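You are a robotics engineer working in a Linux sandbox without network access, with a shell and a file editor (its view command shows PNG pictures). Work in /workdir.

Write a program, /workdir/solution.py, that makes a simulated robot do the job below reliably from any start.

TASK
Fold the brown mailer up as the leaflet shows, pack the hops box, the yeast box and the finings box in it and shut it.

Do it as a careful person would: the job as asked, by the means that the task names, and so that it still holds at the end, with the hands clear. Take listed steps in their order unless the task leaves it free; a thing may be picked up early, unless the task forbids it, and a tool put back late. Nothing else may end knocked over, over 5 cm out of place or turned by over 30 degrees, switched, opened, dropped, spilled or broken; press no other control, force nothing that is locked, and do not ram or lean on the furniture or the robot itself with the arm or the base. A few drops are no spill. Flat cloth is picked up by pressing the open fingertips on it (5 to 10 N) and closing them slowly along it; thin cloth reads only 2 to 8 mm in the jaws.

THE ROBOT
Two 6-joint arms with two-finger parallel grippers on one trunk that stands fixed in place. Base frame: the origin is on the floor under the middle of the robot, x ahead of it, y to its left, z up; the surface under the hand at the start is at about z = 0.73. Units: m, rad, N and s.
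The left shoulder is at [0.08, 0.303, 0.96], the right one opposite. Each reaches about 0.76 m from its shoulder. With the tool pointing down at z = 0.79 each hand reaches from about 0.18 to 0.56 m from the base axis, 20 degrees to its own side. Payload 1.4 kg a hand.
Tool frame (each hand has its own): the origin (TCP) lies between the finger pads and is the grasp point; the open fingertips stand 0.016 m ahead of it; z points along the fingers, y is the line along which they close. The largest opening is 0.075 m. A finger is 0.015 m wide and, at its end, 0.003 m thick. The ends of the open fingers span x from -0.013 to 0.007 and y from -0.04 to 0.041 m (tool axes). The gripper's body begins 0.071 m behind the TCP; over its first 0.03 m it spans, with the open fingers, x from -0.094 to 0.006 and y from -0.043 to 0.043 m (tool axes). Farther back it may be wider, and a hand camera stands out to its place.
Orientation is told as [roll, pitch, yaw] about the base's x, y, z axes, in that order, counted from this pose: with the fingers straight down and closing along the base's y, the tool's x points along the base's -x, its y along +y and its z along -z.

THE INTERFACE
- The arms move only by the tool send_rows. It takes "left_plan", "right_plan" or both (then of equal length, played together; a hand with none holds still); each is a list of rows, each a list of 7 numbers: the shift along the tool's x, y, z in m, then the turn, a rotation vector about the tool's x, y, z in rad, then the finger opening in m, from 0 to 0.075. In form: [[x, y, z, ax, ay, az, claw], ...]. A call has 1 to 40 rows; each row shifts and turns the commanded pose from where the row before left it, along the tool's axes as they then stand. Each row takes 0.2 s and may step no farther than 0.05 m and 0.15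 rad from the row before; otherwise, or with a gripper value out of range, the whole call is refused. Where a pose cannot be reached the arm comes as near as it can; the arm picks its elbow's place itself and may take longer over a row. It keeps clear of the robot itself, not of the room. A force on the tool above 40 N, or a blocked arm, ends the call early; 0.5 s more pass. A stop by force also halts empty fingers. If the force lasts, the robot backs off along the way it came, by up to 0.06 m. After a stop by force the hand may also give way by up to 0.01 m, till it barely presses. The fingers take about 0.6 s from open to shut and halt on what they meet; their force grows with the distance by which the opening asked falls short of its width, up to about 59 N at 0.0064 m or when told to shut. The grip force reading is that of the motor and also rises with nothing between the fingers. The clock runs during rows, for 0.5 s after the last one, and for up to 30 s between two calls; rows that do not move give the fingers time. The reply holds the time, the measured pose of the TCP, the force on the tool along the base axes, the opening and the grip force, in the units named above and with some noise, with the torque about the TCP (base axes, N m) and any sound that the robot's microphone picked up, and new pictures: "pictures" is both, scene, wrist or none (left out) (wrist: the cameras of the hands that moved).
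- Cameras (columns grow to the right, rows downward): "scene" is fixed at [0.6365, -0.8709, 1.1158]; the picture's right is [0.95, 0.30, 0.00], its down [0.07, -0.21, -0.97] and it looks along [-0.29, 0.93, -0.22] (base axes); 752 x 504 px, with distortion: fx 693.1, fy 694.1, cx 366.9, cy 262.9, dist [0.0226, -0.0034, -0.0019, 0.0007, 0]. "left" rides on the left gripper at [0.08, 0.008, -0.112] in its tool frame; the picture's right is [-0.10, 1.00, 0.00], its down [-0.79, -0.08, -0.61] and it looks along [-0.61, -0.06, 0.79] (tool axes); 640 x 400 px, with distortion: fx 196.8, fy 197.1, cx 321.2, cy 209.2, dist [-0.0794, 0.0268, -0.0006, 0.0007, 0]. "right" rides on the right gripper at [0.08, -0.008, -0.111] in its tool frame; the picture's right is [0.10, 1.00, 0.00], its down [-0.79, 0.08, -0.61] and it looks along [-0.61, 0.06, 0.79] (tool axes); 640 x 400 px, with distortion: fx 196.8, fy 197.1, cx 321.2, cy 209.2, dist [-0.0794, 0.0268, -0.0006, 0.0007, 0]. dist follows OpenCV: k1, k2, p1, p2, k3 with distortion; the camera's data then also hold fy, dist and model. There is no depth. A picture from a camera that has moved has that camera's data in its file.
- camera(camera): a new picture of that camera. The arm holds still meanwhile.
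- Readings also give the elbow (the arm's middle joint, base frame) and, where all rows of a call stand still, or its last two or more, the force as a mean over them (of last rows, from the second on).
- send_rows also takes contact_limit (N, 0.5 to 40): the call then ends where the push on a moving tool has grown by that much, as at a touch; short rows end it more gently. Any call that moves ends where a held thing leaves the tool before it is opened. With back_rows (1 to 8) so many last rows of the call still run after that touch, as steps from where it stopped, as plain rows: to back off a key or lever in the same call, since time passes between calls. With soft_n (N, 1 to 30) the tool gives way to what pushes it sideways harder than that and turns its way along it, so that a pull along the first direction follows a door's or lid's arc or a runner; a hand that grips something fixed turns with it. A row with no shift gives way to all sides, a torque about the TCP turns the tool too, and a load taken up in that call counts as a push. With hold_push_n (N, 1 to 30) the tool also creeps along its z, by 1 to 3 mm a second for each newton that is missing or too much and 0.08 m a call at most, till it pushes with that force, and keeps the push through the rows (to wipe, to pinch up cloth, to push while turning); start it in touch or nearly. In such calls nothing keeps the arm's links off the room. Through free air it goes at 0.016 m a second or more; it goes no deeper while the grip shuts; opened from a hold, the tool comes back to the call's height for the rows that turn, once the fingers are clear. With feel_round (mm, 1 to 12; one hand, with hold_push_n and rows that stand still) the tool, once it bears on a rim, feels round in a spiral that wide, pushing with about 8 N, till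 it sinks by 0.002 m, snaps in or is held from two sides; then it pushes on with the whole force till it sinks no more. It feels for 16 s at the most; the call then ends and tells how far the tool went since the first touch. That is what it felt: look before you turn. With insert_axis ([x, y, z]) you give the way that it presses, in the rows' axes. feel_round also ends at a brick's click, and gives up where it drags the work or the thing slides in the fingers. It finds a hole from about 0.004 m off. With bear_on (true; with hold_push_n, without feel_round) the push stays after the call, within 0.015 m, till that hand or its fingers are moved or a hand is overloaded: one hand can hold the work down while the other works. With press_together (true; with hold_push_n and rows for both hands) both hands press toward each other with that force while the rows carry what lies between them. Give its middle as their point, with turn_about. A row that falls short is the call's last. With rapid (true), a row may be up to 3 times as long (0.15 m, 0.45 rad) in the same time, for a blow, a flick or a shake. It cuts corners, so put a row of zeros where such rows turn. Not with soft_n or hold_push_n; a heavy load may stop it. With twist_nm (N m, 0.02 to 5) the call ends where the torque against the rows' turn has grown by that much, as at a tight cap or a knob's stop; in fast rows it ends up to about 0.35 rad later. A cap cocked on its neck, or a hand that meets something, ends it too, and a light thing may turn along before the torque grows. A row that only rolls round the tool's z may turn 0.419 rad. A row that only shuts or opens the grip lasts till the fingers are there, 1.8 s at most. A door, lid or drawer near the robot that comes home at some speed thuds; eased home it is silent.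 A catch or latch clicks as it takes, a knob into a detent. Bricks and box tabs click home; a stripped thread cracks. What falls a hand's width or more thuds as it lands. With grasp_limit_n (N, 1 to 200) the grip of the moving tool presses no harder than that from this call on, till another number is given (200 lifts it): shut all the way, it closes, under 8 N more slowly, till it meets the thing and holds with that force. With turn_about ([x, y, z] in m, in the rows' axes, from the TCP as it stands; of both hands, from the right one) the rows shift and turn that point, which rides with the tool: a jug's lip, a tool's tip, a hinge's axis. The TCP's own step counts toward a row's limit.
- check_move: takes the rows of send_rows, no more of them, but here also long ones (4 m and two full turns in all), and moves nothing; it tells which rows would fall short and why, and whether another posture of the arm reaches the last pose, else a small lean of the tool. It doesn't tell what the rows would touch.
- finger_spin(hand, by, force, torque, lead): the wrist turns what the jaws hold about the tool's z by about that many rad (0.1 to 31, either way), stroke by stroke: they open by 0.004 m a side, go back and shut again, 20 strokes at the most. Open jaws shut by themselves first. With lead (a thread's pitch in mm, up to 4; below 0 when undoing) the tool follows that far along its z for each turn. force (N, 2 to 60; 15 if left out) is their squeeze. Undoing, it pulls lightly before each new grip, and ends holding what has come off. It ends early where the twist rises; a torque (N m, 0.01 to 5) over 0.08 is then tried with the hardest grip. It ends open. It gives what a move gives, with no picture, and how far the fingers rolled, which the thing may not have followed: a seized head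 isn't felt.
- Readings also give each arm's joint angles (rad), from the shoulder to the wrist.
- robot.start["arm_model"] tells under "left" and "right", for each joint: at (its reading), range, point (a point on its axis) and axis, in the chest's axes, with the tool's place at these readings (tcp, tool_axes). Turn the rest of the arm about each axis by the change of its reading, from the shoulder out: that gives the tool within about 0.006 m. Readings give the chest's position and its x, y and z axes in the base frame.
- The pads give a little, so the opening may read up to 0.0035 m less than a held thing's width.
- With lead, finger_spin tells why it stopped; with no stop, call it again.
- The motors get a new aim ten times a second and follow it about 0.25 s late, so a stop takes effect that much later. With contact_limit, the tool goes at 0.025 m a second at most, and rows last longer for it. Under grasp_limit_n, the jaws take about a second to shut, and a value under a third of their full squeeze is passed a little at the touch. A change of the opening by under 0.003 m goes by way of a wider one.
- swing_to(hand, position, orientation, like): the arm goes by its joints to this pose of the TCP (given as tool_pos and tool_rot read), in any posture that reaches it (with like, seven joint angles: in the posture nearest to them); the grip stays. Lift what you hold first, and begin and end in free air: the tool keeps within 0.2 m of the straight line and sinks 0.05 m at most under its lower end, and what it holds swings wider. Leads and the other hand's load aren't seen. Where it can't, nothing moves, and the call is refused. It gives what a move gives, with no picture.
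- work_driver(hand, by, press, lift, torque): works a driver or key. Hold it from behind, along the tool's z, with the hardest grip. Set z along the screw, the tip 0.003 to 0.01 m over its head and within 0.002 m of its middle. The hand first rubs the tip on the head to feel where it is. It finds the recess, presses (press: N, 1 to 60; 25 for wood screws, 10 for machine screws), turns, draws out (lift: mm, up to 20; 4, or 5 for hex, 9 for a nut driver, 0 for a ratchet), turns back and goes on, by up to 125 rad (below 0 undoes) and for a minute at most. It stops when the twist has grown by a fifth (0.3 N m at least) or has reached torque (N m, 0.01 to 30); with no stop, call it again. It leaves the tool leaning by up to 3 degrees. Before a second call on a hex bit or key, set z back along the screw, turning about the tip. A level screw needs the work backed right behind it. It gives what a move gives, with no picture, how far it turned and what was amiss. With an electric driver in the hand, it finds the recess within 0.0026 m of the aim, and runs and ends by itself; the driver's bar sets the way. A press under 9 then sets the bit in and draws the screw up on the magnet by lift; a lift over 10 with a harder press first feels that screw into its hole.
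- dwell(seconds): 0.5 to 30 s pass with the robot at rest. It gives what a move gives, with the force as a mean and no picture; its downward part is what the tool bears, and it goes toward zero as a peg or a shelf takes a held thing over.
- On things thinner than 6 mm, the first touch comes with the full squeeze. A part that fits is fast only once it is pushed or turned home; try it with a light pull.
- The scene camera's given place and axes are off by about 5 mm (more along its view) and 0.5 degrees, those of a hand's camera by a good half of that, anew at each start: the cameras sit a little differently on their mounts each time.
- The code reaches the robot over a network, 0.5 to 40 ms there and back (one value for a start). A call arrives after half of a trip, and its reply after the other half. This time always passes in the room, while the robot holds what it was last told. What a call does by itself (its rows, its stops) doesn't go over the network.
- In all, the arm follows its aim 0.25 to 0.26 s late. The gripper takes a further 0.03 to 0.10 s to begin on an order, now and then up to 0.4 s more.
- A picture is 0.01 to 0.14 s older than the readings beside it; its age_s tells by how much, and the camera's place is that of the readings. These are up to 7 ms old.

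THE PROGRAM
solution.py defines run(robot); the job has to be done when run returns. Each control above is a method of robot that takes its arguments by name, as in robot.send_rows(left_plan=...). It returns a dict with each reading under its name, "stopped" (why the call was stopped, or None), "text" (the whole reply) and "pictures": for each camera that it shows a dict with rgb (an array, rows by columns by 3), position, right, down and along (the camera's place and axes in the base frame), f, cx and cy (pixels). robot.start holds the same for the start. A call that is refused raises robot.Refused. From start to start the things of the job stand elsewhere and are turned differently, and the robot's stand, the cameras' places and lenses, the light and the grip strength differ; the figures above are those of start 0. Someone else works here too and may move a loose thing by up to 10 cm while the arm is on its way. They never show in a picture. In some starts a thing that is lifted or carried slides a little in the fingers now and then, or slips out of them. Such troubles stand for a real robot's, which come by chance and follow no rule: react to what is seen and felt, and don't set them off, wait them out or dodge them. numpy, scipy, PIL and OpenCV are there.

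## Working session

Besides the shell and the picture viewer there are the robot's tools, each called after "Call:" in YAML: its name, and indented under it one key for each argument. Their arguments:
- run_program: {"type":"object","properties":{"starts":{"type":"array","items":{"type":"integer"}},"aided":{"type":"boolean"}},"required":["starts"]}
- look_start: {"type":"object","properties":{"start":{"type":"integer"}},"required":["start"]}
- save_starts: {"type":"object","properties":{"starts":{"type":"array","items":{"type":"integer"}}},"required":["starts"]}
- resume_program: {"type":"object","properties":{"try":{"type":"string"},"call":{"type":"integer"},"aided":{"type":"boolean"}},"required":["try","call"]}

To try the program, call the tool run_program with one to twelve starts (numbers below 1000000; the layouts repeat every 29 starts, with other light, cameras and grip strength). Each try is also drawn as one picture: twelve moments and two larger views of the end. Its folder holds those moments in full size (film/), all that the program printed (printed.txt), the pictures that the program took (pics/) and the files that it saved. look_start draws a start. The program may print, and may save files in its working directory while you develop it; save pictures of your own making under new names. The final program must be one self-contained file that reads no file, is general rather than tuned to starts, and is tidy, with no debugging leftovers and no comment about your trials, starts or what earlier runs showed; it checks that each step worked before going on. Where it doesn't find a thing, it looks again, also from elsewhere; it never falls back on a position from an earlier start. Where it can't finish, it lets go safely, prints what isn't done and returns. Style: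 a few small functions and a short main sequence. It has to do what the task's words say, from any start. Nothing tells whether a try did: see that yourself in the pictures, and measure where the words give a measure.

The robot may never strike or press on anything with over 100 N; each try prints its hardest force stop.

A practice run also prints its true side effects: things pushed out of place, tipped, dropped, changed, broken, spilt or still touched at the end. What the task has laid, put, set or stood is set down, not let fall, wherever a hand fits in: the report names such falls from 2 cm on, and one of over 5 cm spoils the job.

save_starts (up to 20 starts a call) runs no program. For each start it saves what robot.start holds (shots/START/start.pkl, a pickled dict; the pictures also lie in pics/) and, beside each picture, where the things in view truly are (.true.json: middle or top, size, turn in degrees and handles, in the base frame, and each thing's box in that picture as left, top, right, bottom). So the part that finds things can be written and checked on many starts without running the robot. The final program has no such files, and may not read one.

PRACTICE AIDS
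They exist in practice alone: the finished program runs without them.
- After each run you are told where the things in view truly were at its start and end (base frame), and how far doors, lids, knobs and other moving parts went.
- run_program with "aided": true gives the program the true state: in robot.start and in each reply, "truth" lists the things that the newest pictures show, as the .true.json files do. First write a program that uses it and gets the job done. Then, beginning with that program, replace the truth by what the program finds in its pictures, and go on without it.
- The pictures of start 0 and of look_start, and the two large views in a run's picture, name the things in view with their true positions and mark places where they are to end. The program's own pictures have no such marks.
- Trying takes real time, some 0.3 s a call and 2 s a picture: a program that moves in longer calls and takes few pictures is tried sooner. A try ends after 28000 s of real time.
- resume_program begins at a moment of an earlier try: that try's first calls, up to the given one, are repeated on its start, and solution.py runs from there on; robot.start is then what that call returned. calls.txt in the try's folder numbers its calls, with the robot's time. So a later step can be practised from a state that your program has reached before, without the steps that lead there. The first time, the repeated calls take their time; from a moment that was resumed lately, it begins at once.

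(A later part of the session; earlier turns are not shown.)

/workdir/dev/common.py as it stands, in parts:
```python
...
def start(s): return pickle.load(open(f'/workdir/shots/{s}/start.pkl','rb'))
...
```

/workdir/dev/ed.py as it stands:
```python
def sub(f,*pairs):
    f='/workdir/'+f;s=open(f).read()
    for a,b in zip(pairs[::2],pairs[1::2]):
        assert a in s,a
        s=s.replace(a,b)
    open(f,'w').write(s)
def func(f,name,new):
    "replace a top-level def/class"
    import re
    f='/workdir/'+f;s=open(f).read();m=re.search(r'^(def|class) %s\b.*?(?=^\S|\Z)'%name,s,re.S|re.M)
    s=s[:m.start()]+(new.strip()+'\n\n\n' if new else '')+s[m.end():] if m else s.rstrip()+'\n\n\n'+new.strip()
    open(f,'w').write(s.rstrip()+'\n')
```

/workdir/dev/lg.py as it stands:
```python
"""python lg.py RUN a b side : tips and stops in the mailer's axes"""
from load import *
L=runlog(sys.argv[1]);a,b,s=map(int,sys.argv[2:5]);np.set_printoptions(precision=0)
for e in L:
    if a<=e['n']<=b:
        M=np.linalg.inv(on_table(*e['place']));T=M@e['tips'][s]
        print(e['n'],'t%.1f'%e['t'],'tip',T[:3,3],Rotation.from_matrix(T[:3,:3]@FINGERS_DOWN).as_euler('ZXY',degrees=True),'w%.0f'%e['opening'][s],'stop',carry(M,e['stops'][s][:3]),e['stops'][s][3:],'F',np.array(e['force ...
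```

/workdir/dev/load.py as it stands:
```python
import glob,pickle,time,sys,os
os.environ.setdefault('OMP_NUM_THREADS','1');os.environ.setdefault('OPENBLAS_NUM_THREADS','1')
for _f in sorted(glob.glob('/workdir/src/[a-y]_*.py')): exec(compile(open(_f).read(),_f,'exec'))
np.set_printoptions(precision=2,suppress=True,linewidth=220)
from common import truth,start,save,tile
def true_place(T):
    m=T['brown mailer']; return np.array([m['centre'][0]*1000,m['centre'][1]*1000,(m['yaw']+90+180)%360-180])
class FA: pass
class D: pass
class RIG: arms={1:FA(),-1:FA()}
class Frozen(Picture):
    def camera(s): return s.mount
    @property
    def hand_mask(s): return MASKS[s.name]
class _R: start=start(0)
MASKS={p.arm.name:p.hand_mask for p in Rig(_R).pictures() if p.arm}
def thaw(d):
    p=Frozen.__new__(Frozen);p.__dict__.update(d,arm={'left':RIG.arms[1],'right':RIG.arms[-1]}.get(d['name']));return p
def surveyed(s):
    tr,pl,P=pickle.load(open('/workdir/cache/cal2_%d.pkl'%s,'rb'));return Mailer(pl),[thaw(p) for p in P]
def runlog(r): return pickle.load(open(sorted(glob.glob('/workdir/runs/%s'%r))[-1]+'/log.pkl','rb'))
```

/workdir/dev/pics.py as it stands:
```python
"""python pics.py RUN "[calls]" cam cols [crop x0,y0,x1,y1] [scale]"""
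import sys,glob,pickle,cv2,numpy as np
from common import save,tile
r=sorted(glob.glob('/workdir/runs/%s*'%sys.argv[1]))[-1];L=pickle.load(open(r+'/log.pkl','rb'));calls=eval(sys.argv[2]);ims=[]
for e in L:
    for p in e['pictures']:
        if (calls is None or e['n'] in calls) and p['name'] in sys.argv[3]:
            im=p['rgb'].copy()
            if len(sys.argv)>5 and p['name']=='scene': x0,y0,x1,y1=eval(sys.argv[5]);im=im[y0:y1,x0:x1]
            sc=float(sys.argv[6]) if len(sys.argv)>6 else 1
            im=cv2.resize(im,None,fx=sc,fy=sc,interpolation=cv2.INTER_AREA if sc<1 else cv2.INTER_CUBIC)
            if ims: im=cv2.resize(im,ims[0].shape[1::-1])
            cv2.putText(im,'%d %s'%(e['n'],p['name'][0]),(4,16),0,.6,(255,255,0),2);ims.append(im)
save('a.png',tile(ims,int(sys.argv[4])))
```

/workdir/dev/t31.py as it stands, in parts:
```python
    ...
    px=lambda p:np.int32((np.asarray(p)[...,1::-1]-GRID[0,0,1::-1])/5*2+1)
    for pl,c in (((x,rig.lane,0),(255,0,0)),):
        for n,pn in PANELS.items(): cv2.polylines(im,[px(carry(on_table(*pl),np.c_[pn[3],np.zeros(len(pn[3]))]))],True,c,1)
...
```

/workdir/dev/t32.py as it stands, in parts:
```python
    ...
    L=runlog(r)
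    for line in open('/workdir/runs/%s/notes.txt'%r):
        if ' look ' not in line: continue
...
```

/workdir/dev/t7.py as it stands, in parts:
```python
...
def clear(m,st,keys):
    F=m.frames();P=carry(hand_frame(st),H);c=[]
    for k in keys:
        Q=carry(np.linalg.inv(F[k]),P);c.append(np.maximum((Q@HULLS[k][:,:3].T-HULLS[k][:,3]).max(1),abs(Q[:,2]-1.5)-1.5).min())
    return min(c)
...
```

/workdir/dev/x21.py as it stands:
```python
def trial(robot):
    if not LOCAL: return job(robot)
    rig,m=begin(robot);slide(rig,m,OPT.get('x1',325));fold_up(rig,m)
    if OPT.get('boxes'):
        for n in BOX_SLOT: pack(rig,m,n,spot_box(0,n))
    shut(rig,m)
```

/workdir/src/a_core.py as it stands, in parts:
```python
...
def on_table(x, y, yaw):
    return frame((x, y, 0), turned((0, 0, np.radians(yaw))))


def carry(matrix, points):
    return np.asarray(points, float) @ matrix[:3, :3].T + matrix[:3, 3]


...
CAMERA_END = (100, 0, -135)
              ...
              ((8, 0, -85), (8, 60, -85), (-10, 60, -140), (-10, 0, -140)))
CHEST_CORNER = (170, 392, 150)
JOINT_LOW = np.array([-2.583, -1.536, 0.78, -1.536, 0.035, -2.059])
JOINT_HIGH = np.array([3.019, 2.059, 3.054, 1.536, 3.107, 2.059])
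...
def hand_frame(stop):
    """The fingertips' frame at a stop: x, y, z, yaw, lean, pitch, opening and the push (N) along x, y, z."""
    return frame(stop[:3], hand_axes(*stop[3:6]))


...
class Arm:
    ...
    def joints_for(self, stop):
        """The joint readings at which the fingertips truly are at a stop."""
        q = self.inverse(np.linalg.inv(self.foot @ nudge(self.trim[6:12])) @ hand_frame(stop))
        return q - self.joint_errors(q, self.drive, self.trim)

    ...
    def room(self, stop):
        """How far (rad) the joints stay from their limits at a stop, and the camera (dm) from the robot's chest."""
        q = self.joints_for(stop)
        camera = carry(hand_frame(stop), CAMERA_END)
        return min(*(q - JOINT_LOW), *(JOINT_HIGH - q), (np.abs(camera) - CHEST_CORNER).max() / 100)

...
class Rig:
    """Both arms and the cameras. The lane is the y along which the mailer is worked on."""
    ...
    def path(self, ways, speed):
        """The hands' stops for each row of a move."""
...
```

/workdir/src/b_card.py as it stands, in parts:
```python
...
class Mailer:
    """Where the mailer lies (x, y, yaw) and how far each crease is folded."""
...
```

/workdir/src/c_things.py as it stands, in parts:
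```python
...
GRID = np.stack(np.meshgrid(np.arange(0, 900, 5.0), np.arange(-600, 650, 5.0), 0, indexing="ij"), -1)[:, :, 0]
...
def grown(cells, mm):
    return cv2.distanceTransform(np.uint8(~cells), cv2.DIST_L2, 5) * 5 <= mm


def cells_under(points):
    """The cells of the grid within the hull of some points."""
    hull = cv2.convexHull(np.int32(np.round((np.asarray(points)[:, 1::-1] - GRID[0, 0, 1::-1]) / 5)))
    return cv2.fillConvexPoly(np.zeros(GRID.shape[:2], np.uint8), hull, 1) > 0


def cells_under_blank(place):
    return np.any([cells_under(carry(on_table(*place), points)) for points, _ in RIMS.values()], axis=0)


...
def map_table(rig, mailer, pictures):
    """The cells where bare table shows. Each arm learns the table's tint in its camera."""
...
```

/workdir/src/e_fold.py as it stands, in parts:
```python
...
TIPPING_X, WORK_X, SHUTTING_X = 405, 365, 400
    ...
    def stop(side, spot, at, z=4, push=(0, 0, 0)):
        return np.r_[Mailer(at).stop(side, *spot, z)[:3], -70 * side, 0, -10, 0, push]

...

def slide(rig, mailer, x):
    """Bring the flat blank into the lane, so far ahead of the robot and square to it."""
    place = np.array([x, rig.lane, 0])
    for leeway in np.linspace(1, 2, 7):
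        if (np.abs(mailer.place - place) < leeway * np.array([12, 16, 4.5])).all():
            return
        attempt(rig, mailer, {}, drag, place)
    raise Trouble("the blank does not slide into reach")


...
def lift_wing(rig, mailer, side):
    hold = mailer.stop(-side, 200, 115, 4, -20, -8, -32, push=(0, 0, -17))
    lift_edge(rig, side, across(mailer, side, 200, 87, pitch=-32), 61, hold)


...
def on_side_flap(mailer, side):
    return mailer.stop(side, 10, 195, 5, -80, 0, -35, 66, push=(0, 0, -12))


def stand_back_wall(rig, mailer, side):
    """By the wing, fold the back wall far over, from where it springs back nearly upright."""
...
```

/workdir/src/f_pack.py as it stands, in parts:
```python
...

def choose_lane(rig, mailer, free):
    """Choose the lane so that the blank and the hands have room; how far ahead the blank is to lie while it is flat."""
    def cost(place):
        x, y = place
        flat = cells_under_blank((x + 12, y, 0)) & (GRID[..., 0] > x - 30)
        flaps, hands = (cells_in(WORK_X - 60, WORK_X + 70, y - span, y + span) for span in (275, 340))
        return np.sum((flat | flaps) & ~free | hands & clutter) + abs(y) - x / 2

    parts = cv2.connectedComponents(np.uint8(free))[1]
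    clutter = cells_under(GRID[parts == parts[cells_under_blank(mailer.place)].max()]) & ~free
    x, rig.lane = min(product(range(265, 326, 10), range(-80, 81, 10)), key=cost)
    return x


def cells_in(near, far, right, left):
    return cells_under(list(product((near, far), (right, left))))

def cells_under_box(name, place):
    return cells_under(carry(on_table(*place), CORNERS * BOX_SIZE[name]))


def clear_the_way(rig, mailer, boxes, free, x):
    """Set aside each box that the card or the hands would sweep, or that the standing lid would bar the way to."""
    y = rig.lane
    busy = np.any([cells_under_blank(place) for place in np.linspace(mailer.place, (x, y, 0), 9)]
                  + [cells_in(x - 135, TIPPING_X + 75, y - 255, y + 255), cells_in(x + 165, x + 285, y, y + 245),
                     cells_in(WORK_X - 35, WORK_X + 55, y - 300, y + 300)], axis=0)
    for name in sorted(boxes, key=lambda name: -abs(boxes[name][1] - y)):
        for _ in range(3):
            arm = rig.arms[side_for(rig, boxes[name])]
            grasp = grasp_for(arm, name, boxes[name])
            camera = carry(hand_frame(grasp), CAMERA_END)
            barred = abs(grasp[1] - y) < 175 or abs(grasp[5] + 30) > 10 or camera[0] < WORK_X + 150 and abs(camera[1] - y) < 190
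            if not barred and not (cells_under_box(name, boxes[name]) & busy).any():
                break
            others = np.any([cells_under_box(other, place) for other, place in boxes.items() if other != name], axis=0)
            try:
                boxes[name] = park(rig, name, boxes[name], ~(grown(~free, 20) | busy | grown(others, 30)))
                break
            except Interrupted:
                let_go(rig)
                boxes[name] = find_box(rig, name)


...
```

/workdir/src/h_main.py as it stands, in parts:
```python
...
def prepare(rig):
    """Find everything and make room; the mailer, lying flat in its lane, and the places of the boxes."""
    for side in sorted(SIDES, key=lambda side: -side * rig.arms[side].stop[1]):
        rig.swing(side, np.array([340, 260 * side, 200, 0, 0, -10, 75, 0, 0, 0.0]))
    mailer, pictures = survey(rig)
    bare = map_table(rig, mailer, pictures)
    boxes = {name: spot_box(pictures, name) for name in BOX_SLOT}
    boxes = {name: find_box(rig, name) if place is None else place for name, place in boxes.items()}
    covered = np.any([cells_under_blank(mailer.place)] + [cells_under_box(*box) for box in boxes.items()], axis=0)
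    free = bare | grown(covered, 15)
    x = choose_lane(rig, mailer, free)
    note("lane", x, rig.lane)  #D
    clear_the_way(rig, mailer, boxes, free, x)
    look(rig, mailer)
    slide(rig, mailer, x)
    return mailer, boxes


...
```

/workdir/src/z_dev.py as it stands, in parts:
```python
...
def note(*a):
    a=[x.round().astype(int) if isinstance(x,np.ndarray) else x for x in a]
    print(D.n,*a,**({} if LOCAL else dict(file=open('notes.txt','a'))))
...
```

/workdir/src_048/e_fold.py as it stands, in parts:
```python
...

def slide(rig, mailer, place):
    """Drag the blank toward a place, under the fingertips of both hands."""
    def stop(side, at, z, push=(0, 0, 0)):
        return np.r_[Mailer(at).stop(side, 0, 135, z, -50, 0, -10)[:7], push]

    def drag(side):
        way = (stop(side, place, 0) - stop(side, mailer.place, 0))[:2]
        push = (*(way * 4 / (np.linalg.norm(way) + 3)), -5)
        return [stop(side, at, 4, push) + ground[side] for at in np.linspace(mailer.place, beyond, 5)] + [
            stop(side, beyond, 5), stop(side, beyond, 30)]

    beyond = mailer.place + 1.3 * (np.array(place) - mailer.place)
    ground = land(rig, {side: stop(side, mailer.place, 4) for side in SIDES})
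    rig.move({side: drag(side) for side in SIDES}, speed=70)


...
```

View /workdir/v/a.png

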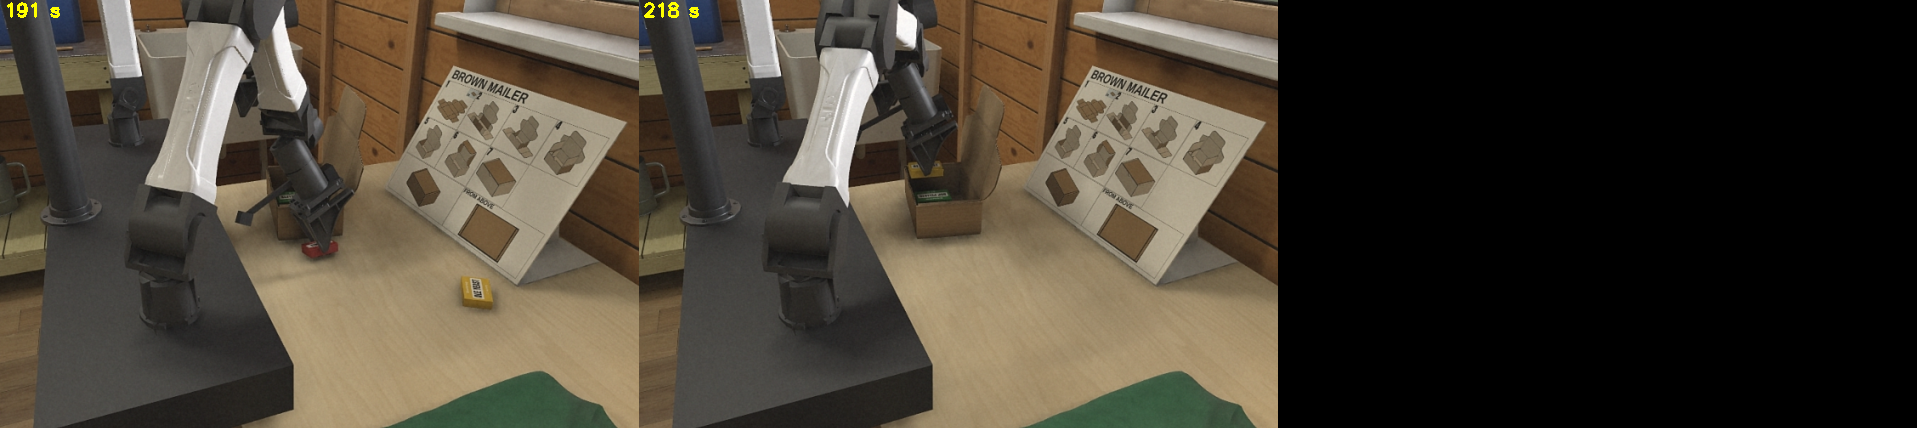

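View /workdir/runs/074_start0/film.png

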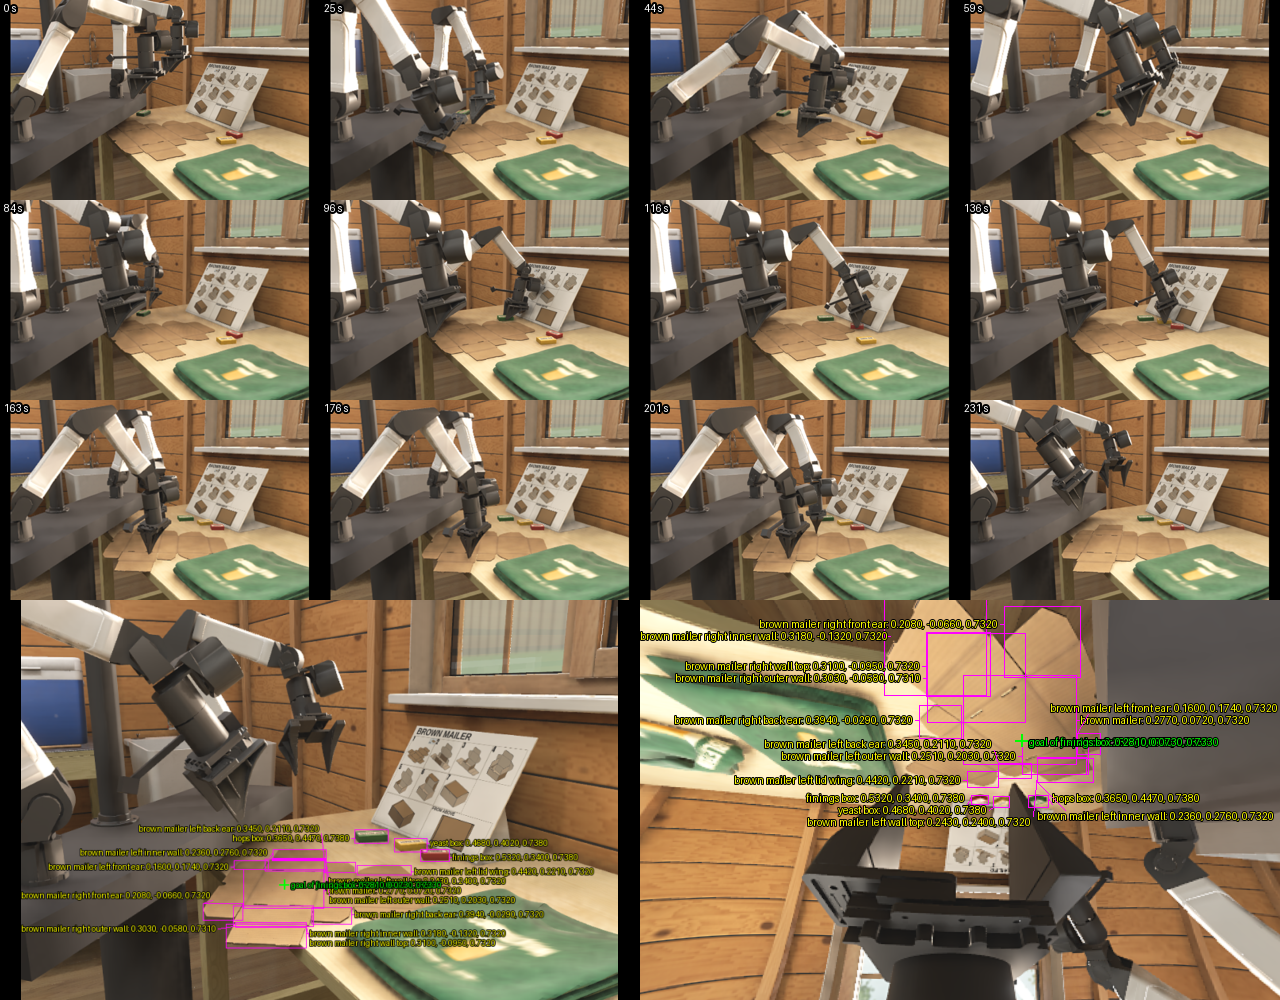

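```bash
cd /workdir/runs; grep -H "out of reach\|leant" 07[234]*/notes.txt | grep -v 074_start12 | sed 's/notes.txt//; s/the arm would//; s/; the commanded pose is now the measured one//; s/  */ /g' | cut -c1-190; sed -n 30,41p ../dev/sim.py | cut -c1-260; python - <<'E'
import sys;sys.path.insert(0,'/workdir/dev')
from load import *
class R: start=start(0)
rig=Rig(R)
for z in (5,21,45): print(carry(hand_frame([271,-357,z,-54,0,-25]),CAMERA_END), rig.arms[-1].joints_for(np.array([271,-357,z,-54,0,-25.])))
E
```

```text
072_start0/:27 # the left forearm leant on something, up to 10 N
072_start0/:28 # the left forearm leant on something, up to 6 N
072_start0/:72 # left hand out of reach, row 16 (row 16: joint 6 at its end (1 is at the shoulder); short by 0.005 m and 0.035 rad)
072_start0/:83 # right hand out of reach, row 14 (row 14: meet the robot's body; short by 0.011 m and 0.0 rad)
072_start0/:85 # right hand out of reach, row 1 (row 1: meet the robot's body; short by 0.02 m and 0.052 rad)
072_start0/:95 # right hand out of reach, row 15 (row 15: meet the robot's body; short by 0.032 m and 0.0 rad)
072_start0/:97 # right hand out of reach, row 1 (row 1: meet the robot's body; short by 0.018 m and 0.052 rad)
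072_start0/:107 # right hand out of reach, row 15 (row 15: meet the robot's body; short by 0.03 m and 0.0 rad)
072_start0/:109 # right hand out of reach, row 1 (row 1: meet the robot's body; short by 0.015 m and 0.035 rad)
072_start0/:111 # right hand out of reach, row 6 (row 6: meet the robot's body; short by 0.014 m and 0.0 rad)
072_start4/:73 # right hand out of reach, row 10 (row 10: meet the robot's body; short by 0.005 m and 0.017 rad)
072_start6/:76 # right hand out of reach, row 12 (row 12: meet the robot's body; short by 0.008 m and 0.0 rad)
072_start7/:92 # right hand out of reach, row 11 (row 11: meet the robot's body; short by 0.017 m and 0.0 rad)
073_start10/:46 # left hand out of reach, row 16 (row 16: joint 6 at its end (1 is at the shoulder); short by 0.006 m and 0.052 rad)
073_start10/:61 # left hand out of reach, row 17 (row 17: joint 6 at its end (1 is at the shoulder); short by 0.006 m and 0.052 rad)
073_start10/:76 # left hand out of reach, row 17 (row 17: joint 6 at its end (1 is at the shoulder); short by 0.005 m and 0.035 rad)
074_start7/:201 # right hand out of reach, row 15 (row 15: joint 4 at its end (1 is at the shoulder); short by 0.007 m and 0.052 rad)
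074_start7/:202 # right hand out of reach, row 1 (row 1: joint 4 at its end (1 is at the shoulder); short by 0.005 m and 0.052 rad)
074_start7/:213 # right hand out of reach, row 15 (row 15: joint 4 at its end (1 is at the shoulder); short by 0.007 m and 0.052 rad)
074_start7/:214 # right hand out of reach, row 1 (row 1: joint 4 at its end (1 is at the shoulder); short by 0.004 m and 0.035 rad)
                x+=geom(n+('tip','mid','top')[j]+'+-'[g*s<0],np.array([(xx,g*y,-d) for d,x0,x1,t in SL[a:b] for xx in (x0,x1) for y in (0,t)])+W,G+'friction="%f"'%OPT['pad'])
            x+='</body>'
        x+='</body></body>'+geom(n+'j5',box((-100,-30,44),(30,30,106)),G)
        return x+'</body>'*4
    B=panel('base',0)+arm(1)+arm(-1)
    if OPT.get('boxes'):
        for n,(l,w,h,v) in BOXES.items():
            p={'hops':(601,151,-15),'yeast':(543,-317,-75),'finings':(689,-358,-34)}[n] if OPT['boxes']==1 else (place[0],place[1]+v,0)
            B+='<body name="%s" pos="%s" euler="0 0 %f"><freejoint/>'%(n,f([*p[:2],h/2+3.2]),np.radians(p[2]))+geom(n,box((-l/2,-w/2,-h/2),(l/2,w/2,h/2)),'density="%f" contype="1" conaffinity="7" friction="0.5"'%OPT.get('dens',200))+'</body>'
    return mujoco.MjModel.from_xml_string('<mujoco><compiler angle="radian"/><option timestep="0.001" integrator="implicitfast" cone="elliptic" impratio="10" noslip_iterations="2"><flag multiccd="enable"/></option><default><geom solref="0.003 1" solimp="0.98 0
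KP=[300,300,300,20,20,10]
GB=np.concatenate([np.array(lo)+np.array([[i,j,k] for i in (0,.33,.67,1) for j in (0,.5,1) for k in (0,.5,1)])*(np.array(hi)-lo) for lo,hi in (((-88,-52,-88),(15,52,-15)),((-100,-60,-125),(18,45,-68)),((68,-8,-150),(104,25,-120)),((-80,-36,-220),(-8,36,-125)))
[ 184.1934 -237.5209   85.0897] [-0.1411  0.1742  2.7892 -0.141   1.8824  0.7522]
[ 184.1934 -237.5209  101.0897] [-0.1411  0.079   2.7731 -0.0295  1.8824  0.7522]
[ 184.1934 -237.5209  125.0897] [-0.1411 -0.0478  2.7375  0.1331  1.8824  0.7522]
```

```bash
cd /workdir/runs; python - <<'E'
import glob,re,numpy as np
for f in sorted(glob.glob('0[67]*/notes.txt')):
    for l in open(f):
        m=re.match(r'(\d+) (hops|yeast|finings) (\[.*?\]|None) err (\[.*?\]|None) \[(.*?)\]',l)
        if m:
            ref=np.array(m[5].split(),float)
            if m[3]=='None' or (len(ref)>3 and np.linalg.norm(np.array(m[3][1:-1].split(),float)[:2]-ref[:2])>9): print(f[:-10],l.strip())
        if 'left the tool' in l and int(l.split()[0])>130: print(f[:-10],l.strip()[:100])
E
sed -n '/^19[89] /,/^21[5] /p' 074_start7/notes.txt | cut -c1-150
```

```text
061_start0 22 hops None err None [128 484   5  80   0   5  72]
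061_start0 28 hops None err None [128 485   5  80   0   5  72]
061_start0 34 hops None err None [128 485   5  80   0   5  72]
061_start0 40 hops None err None [128 485   5  80   0   5  72]
061_start0 46 hops None err None [128 485   5  80   0   5  72]
061_start0 52 hops None err None [128 485   5  80   0   5  72]
061_start12 145 hops [608 217  -8] err [-9  3  1] [620 215   5  -9   0 -25  72]
061_start12 170 finings None err None [367   1   0]
061_start12 175 finings [ 383 -178    6] err [-2 -2  2] [ 331 -178    5    6    0  -25   62]
061_start17 17 finings None err None [ 700 -304    5  -47    0  -50   75]
061_start17 21 finings None err None [ 699 -303    7  -49    5  -45   75]
061_start17 25 finings None err None [ 700 -303    7  -48    5  -45   75]
061_start17 29 finings None err None [ 700 -304    7  -50    5  -50   75]
061_start17 33 finings None err None [ 700 -304    5  -47    0  -50   75]
061_start17 37 finings None err None [ 699 -304    5  -47    0  -50   75]
061_start4 160 finings [ 678 -331   73] err [30 10  3] [ 648 -345    5   52    0  -35   75]
061_start4 174 finings None err None [364   6   2]
061_start4 189 finings None err None [366  36   2]
067_start3 17 yeast [ 449 -391  121] err [2 0 0] [ 387 -339    5  -60    0  -25   68]
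068_start3 155   # stopped in row 2 (left hand): the held thing left the tool; the commanded pose is now the me
068_start3 156   # stopped in row 3 (left hand): the held thing left the tool; the commanded pose is now the me
068_start3 157   # stopped in row 2 (left hand): the held thing left the tool; the commanded pose is now the me
072_start1 209   # stopped in row 5 (right hand): the held thing left the tool; the commanded pose is now the m
072_start1 211 finings [ 540 -218   10] err [-1 -1  0] [ 591 -216    5    7    0  -25   62]
072_start4 17 hops [673 124  95] err [2 0 1] [603 164   5 -75   0 -35  75]
072_start4 166 finings [ 665 -339   70] err [16  2  0] [ 648 -344    5   53    0  -35   75]
072_start4 169 finings [ 656 -343   71] err [ 6 -2  0] [ 665 -339    5   54    0  -45   75]
072_start6 155 hops None err None [575 270   5  -3   0 -25  72]
072_start7 193 finings None err None [ 535 -270    5    4    0  -25   62]
073_start7 187 yeast [ 536 -252  -12] err [-1 -2 -1] [ 530 -265    5    4    0  -25   68]
073_start9 17 hops [540 221  36] err [ 2  1 -1] [459 186   5  35   0 -25  72]
074_start12 170 finings None err None [360   7   1]
074_start12 196 finings None err None [383 104 -12]
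074_start12 223 yeast None err None [383 104 -12]
```

```bash
cd /workdir/runs; awk '$1>=196 && $1<=216' 074_start7/notes.txt | cut -c1-170; cd ../dev; python lg.py 074_start7 200 203 -1;python lg.py 074_start12 166 169 1; cat t22.py
```

```text
197   set r e[-1  2  2] w37 F2 g21 m [0 0 1] FR=86 BA=91 LI=-11 li=100 rt=80 ri=100
200 look t649 0.80 [355  42   1] err [ 0 -1  0] BA 87 LI -4 FR 85
201   # right hand out of reach, row 15 (row 15: joint 4 at its end (1 is at the shoulder); short by 0.007 m and 0.052 rad)
201 finings [349 -10   2] err [0 1 0] [355  42   1]
202   # right hand out of reach, row 1 (row 1: joint 4 at its end (1 is at the shoulder); short by 0.005 m and 0.052 rad)
203 yeast [ 601 -295    1] err [ 1 -3 -1] [ 600 -295    5    1    0  -25   68]
208   set r e[ 0 -4  3] w43 F12 g27 m [0 1 0] FR=86 BA=91 LI=-11 lt=80 rt=80 ri=100
212 look t680 0.78 [356  42   0] BA 86 LI -4 FR 86
213   # right hand out of reach, row 15 (row 15: joint 4 at its end (1 is at the shoulder); short by 0.007 m and 0.052 rad)
213 yeast [346  36   2] err [0 1 0] [356  42   0]
214   # right hand out of reach, row 1 (row 1: joint 4 at its end (1 is at the shoulder); short by 0.004 m and 0.035 rad)
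216   wings pinched l e[-2  0  0] w2 F8 g55 r e[ 0 -1  2] w2 F7 g55 m [-2  0  2] LI=-9 lt=80 li=100 lw=9 rt=80 ri=100 rw=11
200 t649.6 tip [ -72. -199.  192.] [ 49.  -0. -35.] w74 stop [ -73. -199.  190.] [ 50.   0. -35.  75.   0.   0.   0.] F [3. 2. 2.]
201 t654.0 tip [-16.   3. 170.] [88. -0. -2.] w74 stop [-12.  14. 140.] [91.  0.  0. 75.  0.  0.  0.] F [ -7. -10.  -2.]
202 t654.8 tip [-18.   3. 169.] [89. -0. -1.] w74 stop [ -30. -292.  170.] [ 35.   0. -10.  75.   0.   0.   0.] F [-5. -6. -1.]
203 t661.3 tip [ 244. -339.   53.] [  1.  -1. -25.] w69 stop [ 239. -342.   50.] [  1.   0. -25.  68.   0.   0.   0.] F [-10.   0.   1.]
166 t543.3 tip [-43. 296. 280.] [-37.   0. -10.] w74 stop [-40. 297. 278.] [-35.   0. -10.  75.   0.   0.   0.] F [ 0. -1. -2.]
167 t545.7 tip [-54. 255. 238.] [-44.   0. -21.] w74 stop [-65. 202. 190.] [-50.   0. -35.  75.   0.   0.   0.] F [3. 0. 2.]
168 t546.6 tip [-71. 205. 188.] [-51.  -1. -33.] w74 stop [-65. 202. 190.] [-50.   0. -35.  75.   0.   0.   0.] F [3. 1. 2.]
169 t547.7 tip [-65. 202. 190.] [-51.   0. -35.] w74 stop [-65. 202. 190.] [-50.   0. -35.  75.   0.   0.   0.] F [ 3. -1.  2.]
exec(open('load.py').read())
class R: start=start(0)
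rig=Rig(R)
for s in range(29):
    T=truth(s)
    for n in BOX_SIZE:
        t=T[n+' box'];pl=np.r_[np.array(t['centre'][:2])*1000,t['yaw']];arm=rig.arms[side_for(rig,pl)];g=grasp_for(arm,n,pl)
        sk=(g[3]-pl[2]+90)%180-90
        if abs(sk)>1 or g[4] or abs(g[5]+25)>15: print(s,n,pl.round(),'rel',round((pl[2]-heading(arm,pl)+90)%180-90),'skew',round(sk),g[3:7].round(),round(min(arm.room(g),arm.room(at_height(g,50))),2))
```

```bash
cd /workdir/dev; python t22.py > /tmp/a.txt; python - <<'E'
from ed import *
sub('src/a_core.py','CHEST_CORNER = (170, 392, 150)','CHEST_CORNER = (195, 392, 150)')
from load import *
class R: start=start(0)
rig=Rig(R)
for y in (0,40,80,100):
    m=Mailer((360,y,0));print(y,[round(rig.arms[-1].room(m.stop(-1,-12,-15,z,-90,0,0,75)),2) for z in (170,140,120,100)])
E
python t22.py > /tmp/b.txt; diff /tmp/a.txt /tmp/b.txt; cat /tmp/b.txt
```

```text
0 [np.float64(0.16), np.float64(0.28), np.float64(0.35), np.float64(0.42)]
40 [np.float64(-0.22), np.float64(-0.05), np.float64(0.04), np.float64(0.11)]
80 [np.float64(-0.22), np.float64(-0.22), np.float64(-0.22), np.float64(-0.22)]
100 [np.float64(-0.22), np.float64(-0.22), np.float64(-0.22), np.float64(-0.22)]
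6c6
< 12 finings [ 267. -353.  -37.] rel -23 skew -16 [-53.   0. -20.  75.] 0.13
---
> 12 finings [ 267. -353.  -37.] rel -23 skew 0 [-37.   0.  10.  62.] 0.12
0 hops [ 127.  484. -101.] rel 9 skew 0 [79.  0. 10. 72.] 0.18
1 finings [588. -86. -41.] rel -63 skew 8 [-33.   0. -40.  70.] 0.18
4 hops [610. 166. -99.] rel -85 skew 24 [-75.   0. -45.  75.] 0.15
4 finings [ 657. -340.   70.] rel 74 skew -24 [ 46.   0. -45.  75.] 0.13
6 finings [ 689. -358.  -34.] rel -29 skew 0 [-34.   0. -45.  62.] 0.19
12 finings [ 267. -353.  -37.] rel -23 skew 0 [-37.   0.  10.  62.] 0.12
14 finings [ 612. -379.  -79.] rel -71 skew 16 [-63.   0. -35.  75.] 0.19
17 finings [ 686. -301.  -73.] rel -73 skew 24 [-49.   5. -50.  75.] 0.15
20 yeast [ 693. -249.  -30.] rel -35 skew 0 [-30.   0. -50.  68.] 0.23
22 yeast [ 677. -275.   59.] rel 57 skew -16 [ 43.   0. -45.  75.] 0.13
25 finings [ 575. -309.  -86.] rel -85 skew 8 [-78.   0. -30.  70.] 0.14
```

```bash
cd /workdir/dev; cat > t34.py <<'E'
import load
from load import *
class R: start=start(0)
rig=Rig(R);tr,pl,P=pickle.load(open('/workdir/cache/cal2_0.pkl','rb'))
m0,P=surveyed(0);bare=map_table(RIG,m0,P);free=bare|grown(cells_under_blank(m0.place)|cells_under_box('yeast',(586,180,29))|cells_under_box('finings',(614,263,144)),15)
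for s in SIDES: rig.arms[s].trim=tr[s]
parts = cv2.connectedComponents(np.uint8(free))[1]
clutter = cells_under(GRID[parts == parts[cells_under_blank(m0.place)].max()]) & ~free
rec=[]
def move(ways,**k):
    for s,w in ways.items():
        for st in w:
            q=rig.arms[s].joints_for(st);r=np.minimum(q-JOINT_LOW,JOINT_HIGH-q);rec.append((round(float(r.min()),2),s,int(r.argmin()),sys._getframe(1).f_code.co_name))
        rig.arms[s].stop=w[-1];rig.arms[s].q=rig.arms[s].joints_for(w[-1])
rig.move=move;rig.wait=lambda s:0;load.check_grip=lambda *a:0
for pl in [(325,0,0),(285,0,0),(285,40,0),(305,80,0),(282,73,12),(290,110,12),(305,100,12),(325,100,20),(305,80,20),(325,80,24),(345,100,24),(285,120,0)]:
    rec.clear();m=Mailer(pl);lift_wing(rig,m,1);m.folds['wing',1]=19;stand_back_wall(rig,m,1)
    h=on_side_flap(m,-1)
    print(pl,'clutter',(cells_under_blank(pl)&clutter&(GRID[...,0]>400)).sum(),'edge',round(h[0]+.95*h[1]-252),[min(r for r in rec if r[1]==s) for s in SIDES])
E
python t34.py
```

```text
(325, 0, 0) clutter 652 edge -102 [(0.18, 1, 3, 'travel'), (0.17, -1, 3, 'travel')]
(285, 0, 0) clutter 380 edge -142 [(0.12, 1, 2, 'stand_back_wall'), (0.44, -1, 2, 'hold_down')]
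(285, 40, 0) clutter 158 edge -104 [(0.16, 1, 2, 'stand_back_wall'), (0.45, -1, 2, 'hold_down')]
(305, 80, 0) clutter 63 edge -46 [(0.01, 1, 3, 'stand_back_wall'), (0.57, -1, 2, 'hold_down')]
(282, 73, 12) clutter 0 edge -30 [(0.01, 1, 2, 'stand_back_wall'), (0.57, -1, 2, 'travel')]
(290, 110, 12) clutter 0 edge 14 [(0.01, 1, 5, 'stand_back_wall'), (0.37, -1, 2, 'travel')]
(305, 100, 12) clutter 0 edge 19 [(0.01, 1, 5, 'travel'), (0.31, -1, 2, 'travel')]
(325, 100, 20) clutter 0 edge 73 [(0.06, 1, 2, 'stand_back_wall'), (-0.24, -1, 2, 'travel')]
(305, 80, 20) clutter 0 edge 34 [(-0.01, 1, 2, 'stand_back_wall'), (0.13, -1, 2, 'travel')]
(325, 80, 24) clutter 13 edge 72 [(0.0, 1, 2, 'stand_back_wall'), (-0.24, -1, 2, 'travel')]
(345, 100, 24) clutter 26 edge 111 [(0.07, 1, 2, 'stand_back_wall'), (-0.24, -1, 2, 'land')]
(285, 120, 0) clutter 0 edge -28 [(-0.16, 1, 5, 'stand_back_wall'), (0.55, -1, 3, 'travel')]
```

```bash
cd /workdir; W=150 ./nt 072_start0 | awk '$1>=21 && $1<=82' | grep -v "set l\|err \[.*\] \[" ; cat dev/top.py | head -20; grep -h "leaflet" shots/0/pics/*.true.json | head -3 | cut -c1-300; cd dev; python -c "
from load import *
for c in ('scene','left','right'):
  import json
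  for t in json.load(open(f'/workdir/shots/0/pics/000_{c}.true.json'))['things']:
    if 'mailer' not in t['name']: print(t)
L=runlog('074_start0')
print({k:v for k,v in L[-1]['things'].items() if k in('leaflet','folded green t-shirt')})
"
```

```text
21 lane 305 80
21 park hops [129 485 80] [355 475 31] 0.0
27 # the left forearm leant on something, up to 10 N
28 # the left forearm leant on something, up to 6 N
29 park finings [614 262 143] [540 360 7] 18.015501022338867
37 park yeast [585 180 28] [475 420 16] 18.031002044677734
46 look t138 0.63 [256 153 43] err [ 2 -1 0] 
49 dragged l e[ 5 11 -1] w0 F14 g44 r e[15 -1 0] w0 F11 g43 m [ -7 -103 -45] 
51 look t155 0.69 [320 69 -2] err [ 0 -4 0] 
54 dragged l e[14 -5 -1] w0 F11 g42 r e[ 7 -8 0] w0 F11 g45 m [-8 13 0] 
56 look t167 0.76 [313 79 -2] err [ 0 -3 0] 
60 lifted l e[-2 2 -4] w61 F11 g3 r e[-5 -3 -4] w0 F29 g45 m [0 3 0] lw=38
62 look t184 0.77 [313 80 -2] err [ 0 -2 0] lw 12
67 under l e[-2 3 -4] w50 F9 g0 r e[-1 -3 0] w66 F23 g0 m [0 2 0] lw=24
68 pinched r e[-1 -3 0] w66 F24 g0 m [0 2 0] BA=48 LI=12 lw=16
72 # left hand out of reach, row 16 (row 16: joint 6 at its end (1 is at the shoulder); short by 0.005 m and 0.035 rad)
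72 over r e[-14 -7 -7] w66 F10 g1 m [-10 -6 -1] tilt 2 LI=16 lw=-6 ro=-4 rt=-13 ri=-14
77 look t230 0.73 [295 70 -1] BA 54 LI 5
80 lid held m [-41 -5 0] tilt 1 BA=60 LI=26 ri=-3
82 look t248 0.69 [370 75 1] err [ 0 -3 0] BA 55 LI 6
"""python top.py RUN "[calls]" cam z cols: pictures warped to a top view at height z"""
from load import *
L=runlog(sys.argv[1]);ims=[];z=float(sys.argv[4])
G=np.stack(np.meshgrid(np.arange(700,100,-2.5),np.arange(100,-550,-2.5),z,indexing='ij'),-1)[:,:,0]
for e in L:
    for d in e['pictures']:
        if e['n'] in eval(sys.argv[2]) and d['name']==sys.argv[3]:
            p=thaw(d);px=p.project(p.camera(),G);im=np.uint8(sample(p.rgb.astype(float),px)*p.shows(px)[...,None])
            for y in (-200,-300): im[:,int((100-y)/2.5)]=(255,255,0)
            im[80]=(255,255,0);cv2.putText(im,str(e['n']),(4,16),0,.6,(255,255,0),2);ims.append(im)
save('a.png',tile(ims,int(sys.argv[5])))
{'name': 'hops box', 'centre': [0.127, 0.484, 0.738], 'size': [0.074, 0.048, 0.017], 'yaw': -101.0, 'tilt': 0, 'foot_top_z': [0.73, 0.747], 'box': [316, 276, 354, 294]}
{'name': 'yeast box', 'centre': [0.581, 0.18, 0.738], 'size': [0.064, 0.044, 0.016], 'yaw': -151.0, 'tilt': 0, 'foot_top_z': [0.73, 0.746], 'box': [518, 343, 569, 365]}
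{'name': 'finings box', 'centre': [0.608, 0.26, 0.738], 'size': [0.056, 0.038, 0.016], 'yaw': 143.0, 'tilt': 0, 'foot_top_z': [0.73, 0.746], 'box': [542, 328, 586, 350]}
{'name': 'hops box', 'centre': [0.127, 0.484, 0.738], 'size': [0.074, 0.048, 0.017], 'yaw': -101.0, 'tilt': 0, 'foot_top_z': [0.73, 0.747], 'box': [386, -134, 471, -37]}
{'name': 'yeast box', 'centre': [0.581, 0.18, 0.738], 'size': [0.064, 0.044, 0.016], 'yaw': -151.0, 'tilt': 0, 'foot_top_z': [0.73, 0.746], 'box': [272, 228, 293, 252]}
{'name': 'finings box', 'centre': [0.608, 0.26, 0.738], 'size': [0.056, 0.038, 0.016], 'yaw': 143.0, 'tilt': 0, 'foot_top_z': [0.73, 0.746], 'box': [300, 232, 321, 253]}
{'name': 'hops box', 'centre': [0.127, 0.484, 0.738], 'size': [0.074, 0.048, 0.017], 'yaw': -101.0, 'tilt': 0, 'foot_top_z': [0.73, 0.747]}
{'name': 'yeast box', 'centre': [0.581, 0.18, 0.738], 'size': [0.064, 0.044, 0.016], 'yaw': -151.0, 'tilt': 0, 'foot_top_z': [0.73, 0.746], 'box': [349, 241, 369, 265]}
{'name': 'finings box', 'centre': [0.608, 0.26, 0.738], 'size': [0.056, 0.038, 0.016], 'yaw': 143.0, 'tilt': 0, 'foot_top_z': [0.73, 0.746]}
{'folded green t-shirt': {'name': 'folded green t-shirt', 'centre': [0.669, -0.099, 0.739], 'size': [0.286, 0.372, 0.02], 'yaw': -46.0, 'tilt': 0, 'foot_top_z': [0.726, 0.752]}, 'leaflet': {'name': 'leaflet', 'centre': [0.546, 0.526, 0.863], 'size': [0.42, 0.193, 0.265], 'yaw': -46.0, 'tilt': 0, 'foot_top_z': [0.73, 0.995]}}
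```

```bash
cd /workdir/dev; python - <<'E'
from ed import *
func('src/f_pack.py','choose_lane','''
def choose_lane(rig, mailer, free):
    """Choose the lane so that the blank and the hands have room; the place for the blank while it is flat."""
    def cost(place):
        x, y, yaw = place
        flat = cells_under_blank((x + 12, y, yaw)) & (GRID[..., 0] > x - 30)
        flaps, hands = (cells_in((WORK_X, y, 0), -60, 70, -span, span) for span in (275, 340))
        pressed = cells_in(place, -25, 45, -205, -185)
        return np.sum((flat | flaps) & ~free | hands & clutter) + 3 * np.sum(pressed & ~free) + abs(y) + 4 * yaw - x / 2

    parts = cv2.connectedComponents(np.uint8(free))[1]
    clutter = cells_under(GRID[parts == parts[cells_under_blank(mailer.place)].max()]) & ~free
    place = min(product(range(265, 326, 10), range(-80, 101, 10), (0, 14)), key=cost)
    rig.lane = min(place[1], 80)
    return np.array(place, float)
''')
func('src/f_pack.py','cells_in','''
def cells_in(place, near, far, right, left):
    """The cells of a rectangle that is given in the axes of a place."""
    return cells_under(carry(on_table(*place), list(product((near, far), (right, left), [0]))))
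''')
sub('src/f_pack.py','free, x):','free, place):','''    busy = np.any([cells_under_blank(place) for place in np.linspace(mailer.place, (x, y, 0), 9)]
                  + [cells_in(x - 135, TIPPING_X + 75, y - 255, y + 255), cells_in(x + 165, x + 285, y, y + 245),
                     cells_in(WORK_X - 35, WORK_X + 55, y - 300, y + 300)], axis=0)
''','''    busy = np.any([cells_under_blank(passed) for passed in np.linspace(mailer.place, place, 9)]
                  + [cells_in((0, y, 0), place[0] - 135, TIPPING_X + 75, -255, 255), cells_in(place, 165, 285, 0, 245),
                     cells_in((WORK_X, y, 0), -35, 55, -300, 300)], axis=0)
''')
sub('src/h_main.py','x = choose_lane','place = choose_lane','note("lane", x,','note("lane", place,','free, x)','free, place)','slide(rig, mailer, x)','slide(rig, mailer, place)')
sub('src/e_fold.py','''def slide(rig, mailer, x):
    """Bring the flat blank into the lane, so far ahead of the robot and square to it."""
    place = np.array([x, rig.lane, 0])
''','''def slide(rig, mailer, place):
    """Drag the flat blank till it is seen to lie at a place."""
''')
sub('dev/t31.py','(((x,rig.lane,0),(255,0,0)),)','((x,(255,0,0)),)')
sub('dev/x21.py',"OPT.get('x1',325)","np.array([OPT.get('x1',325),rig.lane,0.])")
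E
time python t31.py 0 1 2 3 4 5 6 7 8 9 10 11 12 13 14 17 21 | grep -v park; python t31.py 0 12; python -c "
import cv2;i=cv2.imread('/workdir/v/a.png');cv2.imwrite('/workdir/v/a.png',cv2.resize(i[:,:940],None,fx=1.6,fy=1.6))"
```

```text
unseen hops
0 [325. 100.  14.] 80
1 [325.   0.   0.] 0
2 [325. -20.   0.] -20
3 [285.   0.   0.] 0
4 [325.   0.   0.] 0
5 [305.   0.   0.] 0
6 [325.   0.   0.] 0
7 [285.  40.   0.] 40
8 [325.   0.   0.] 0
9 [325.   0.   0.] 0
10 [295.   0.   0.] 0
11 [325.   0.   0.] 0
12 [285.   0.   0.] 0
13 [325.   0.   0.] 0
14 [325. -30.   0.] -30
17 [325.   0.   0.] 0
21 [295.   0.   0.] 0
unseen hops
0 [325. 100.  14.] 80
    park hops [ 127.  484. -101.] [365. 450.  26.] 0.11031201285322823
    park finings [614. 263. 144.] [460. 425.  17.] 17.0155029296875
    park yeast [586. 181.  29.] [585. 300.   0.] 26.015501022338867
12 [285.   0.   0.] 0
    park finings [ 271. -357.  142.] [ 390. -385.  -14.] 0.0
    park hops [506. 166.   5.] [620. 220.  -8.] 0.0
real	0m52.999s
user	0m50.345s
sys	0m1.791s
```

View /workdir/v/a.png

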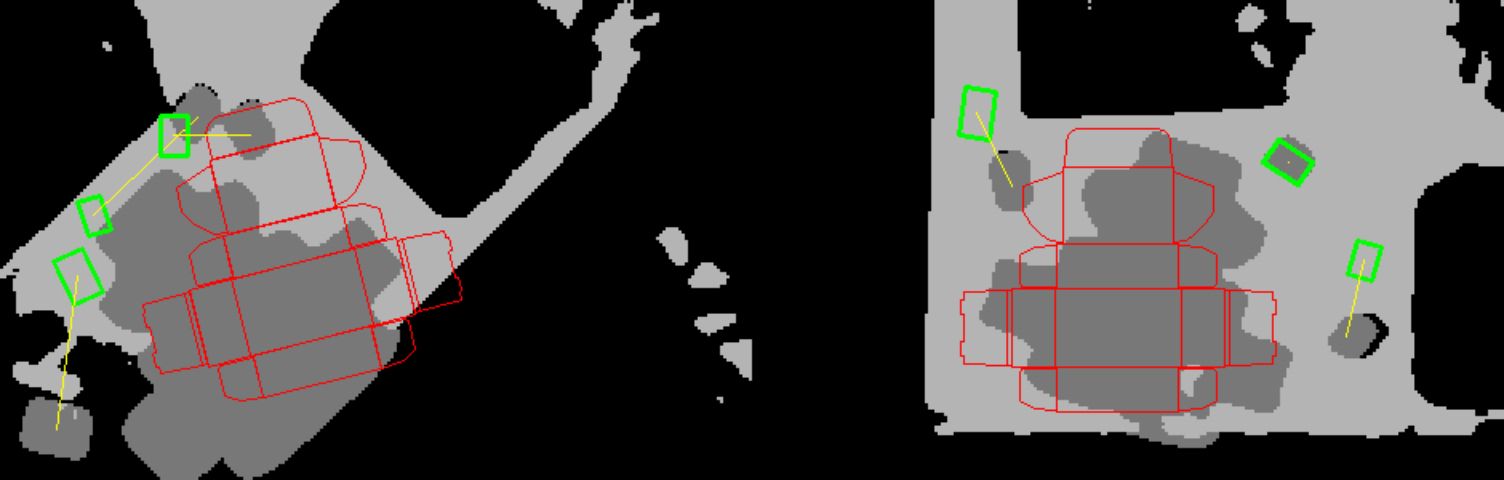

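```bash
cd /workdir/dev; python lg.py 074_start0 47 60 -1;python lg.py 074_start0 47 60 1; python pics.py 074_start0 "[49,54]" scene 2 "(180,230,680,480)" 2
```

```text
47 t146.2 tip [ -30. -137.   14.] [ 27.  -0. -10.] w0 stop [ -30. -137.   14.] [ 70.   0. -10.   0.   0.   0.   0.] F [-1. -1.  2.]
48 t147.5 tip [ -31. -138.    4.] [ 27.   0. -10.] w0 stop [ -30. -137.    4.] [ 70.   0. -10.   0.   0.   0.  -4.] F [2. 4. 9.]
49 t152.7 tip [ -49. -142.    4.] [ 58.  -0. -12.] w0 stop [ -56. -147.    4.] [ 70.   0. -10.   0.  -2.  -3.  -7.] F [5. 4. 6.]
50 t154.2 tip [ -46. -141.   29.] [ 58.  -0. -12.] w0 stop [ -49. -142.   30.] [ 70.  -0. -12.   0.   0.   0.   0.] F [-1.  1. -3.]
51 t157.5 tip [ -53. -196.  190.] [ 38.   0. -35.] w75 stop [ -54. -197.  190.] [ 50.   0. -35.  75.   0.   0.   0.] F [3. 2. 2.]
52 t163.1 tip [  39. -140.   15.] [ 58.   0. -10.] w0 stop [  38. -139.   14.] [ 70.   0. -10.   0.   0.   0.   0.] F [-2. -2.  2.]
53 t164.4 tip [  38. -140.    4.] [ 58.   0. -10.] w0 stop [  38. -139.    4.] [ 70.   0. -10.   0.   0.   0.  -4.] F [-4. -4.  8.]
54 t166.9 tip [  37. -143.    3.] [ 58.   0. -11.] w0 stop [  32. -149.    4.] [ 70.   0. -10.   0.  -1.  -3.  -7.] F [2. 6. 6.]
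55 t168.3 tip [  41. -140.   29.] [ 58.   0. -12.] w0 stop [  37. -143.   30.] [ 70.   0. -11.   0.   0.   0.   0.] F [-0.  1. -3.]
56 t170.8 tip [ -50. -189.  192.] [ 38.   0. -35.] w75 stop [ -51. -189.  190.] [ 50.   0. -35.  75.   0.   0.   0.] F [4. 3. 1.]
57 t174.6 tip [  43. -138.   15.] [ 58.   0. -10.] w0 stop [  42. -138.   14.] [ 70.   0. -10.   0.   0.   0.   0.] F [-0. -0.  2.]
58 t175.9 tip [  40. -139.    4.] [ 58.   0. -10.] w0 stop [  42. -138.    4.] [ 70.   0. -10.   0.   0.   0.  -4.] F [-0.  0.  6.]
59 t178.4 tip [  38. -141.    3.] [ 58.  -1. -11.] w0 stop [  30. -144.    4.] [ 70.   0. -10.   0.  -2.  -2.  -7.] F [5. 4. 7.]
60 t179.8 tip [  43. -139.   29.] [ 58.  -1. -12.] w0 stop [  38. -141.   30.] [ 70.  -1. -11.   0.   0.   0.   0.] F [-0.  1. -3.]
47 t146.2 tip [ 94. 121.  15.] [-114.   -1.  -10.] w0 stop [ 96. 118.  14.] [-70.   0. -10.   0.   0.   0.   0.] F [-0. -0.  3.]
48 t147.5 tip [ 96. 119.   4.] [-113.   -0.  -10.] w0 stop [ 96. 118.   4.] [-70.   0. -10.   0.   0.   0.  -4.] F [-0. -2.  2.]
49 t152.7 tip [180.  27.   4.] [-83.   1. -11.] w0 stop [174.  30.   4.] [-70.   0. -10.   0.   3.  -2.  -7.] F [-6.  2.  4.]
50 t154.2 tip [182.  27.  31.] [-83.   2. -11.] w0 stop [180.  27.  30.] [-70.   1. -11.   0.   0.   0.   0.] F [-1.  1. -2.]
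51 t157.5 tip [ 33. 195. 192.] [-62.   0. -35.] w75 stop [ 31. 194. 190.] [-50.   0. -35.  75.   0.   0.   0.] F [3. 0. 1.]
52 t163.1 tip [ 38. 133.  15.] [-82.  -0. -10.] w0 stop [ 41. 131.  14.] [-70.   0. -10.   0.   0.   0.   0.] F [-0.  1.  4.]
53 t164.4 tip [ 39. 133.   4.] [-82.  -0. -10.] w0 stop [ 41. 131.   4.] [-70.   0. -10.   0.   0.   0.  -4.] F [-0.  1.  3.]
54 t166.9 tip [126. 108.   5.] [-83.   3. -12.] w0 stop [113. 113.   4.] [-70.   0. -10.   0.   4.  -0.  -7.] F [-4.  1.  2.]
55 t168.3 tip [130. 107.  31.] [-83.   4. -12.] w0 stop [126. 108.  30.] [-71.   3. -12.   0.   0.   0.   0.] F [-1. -1. -3.]
56 t170.8 tip [ 35. 203. 191.] [-62.   0. -35.] w75 stop [ 34. 202. 190.] [-50.   0. -35.  75.   0.   0.   0.] F [ 1. -1.  2.]
57 t174.6 tip [ 40. 133.  15.] [-82.  -0. -10.] w0 stop [ 42. 132.  14.] [-70.   0. -10.   0.   0.   0.   0.] F [-0.  1.  2.]
58 t175.9 tip [ 40. 134.   4.] [-82.  -0. -10.] w0 stop [ 42. 132.   4.] [-70.   0. -10.   0.   0.   0.  -4.] F [0. 0. 2.]
59 t178.4 tip [127. 113.   4.] [-83.   3. -11.] w0 stop [114. 117.   4.] [-70.   0. -10.   0.   4.   0.  -7.] F [-3.  0.  2.]
60 t179.8 tip [131. 112.  31.] [-83.   4. -12.] w0 stop [127. 113.  30.] [-71.   3. -11.   0.   0.   0.   0.] F [ 0. -1. -2.]
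```

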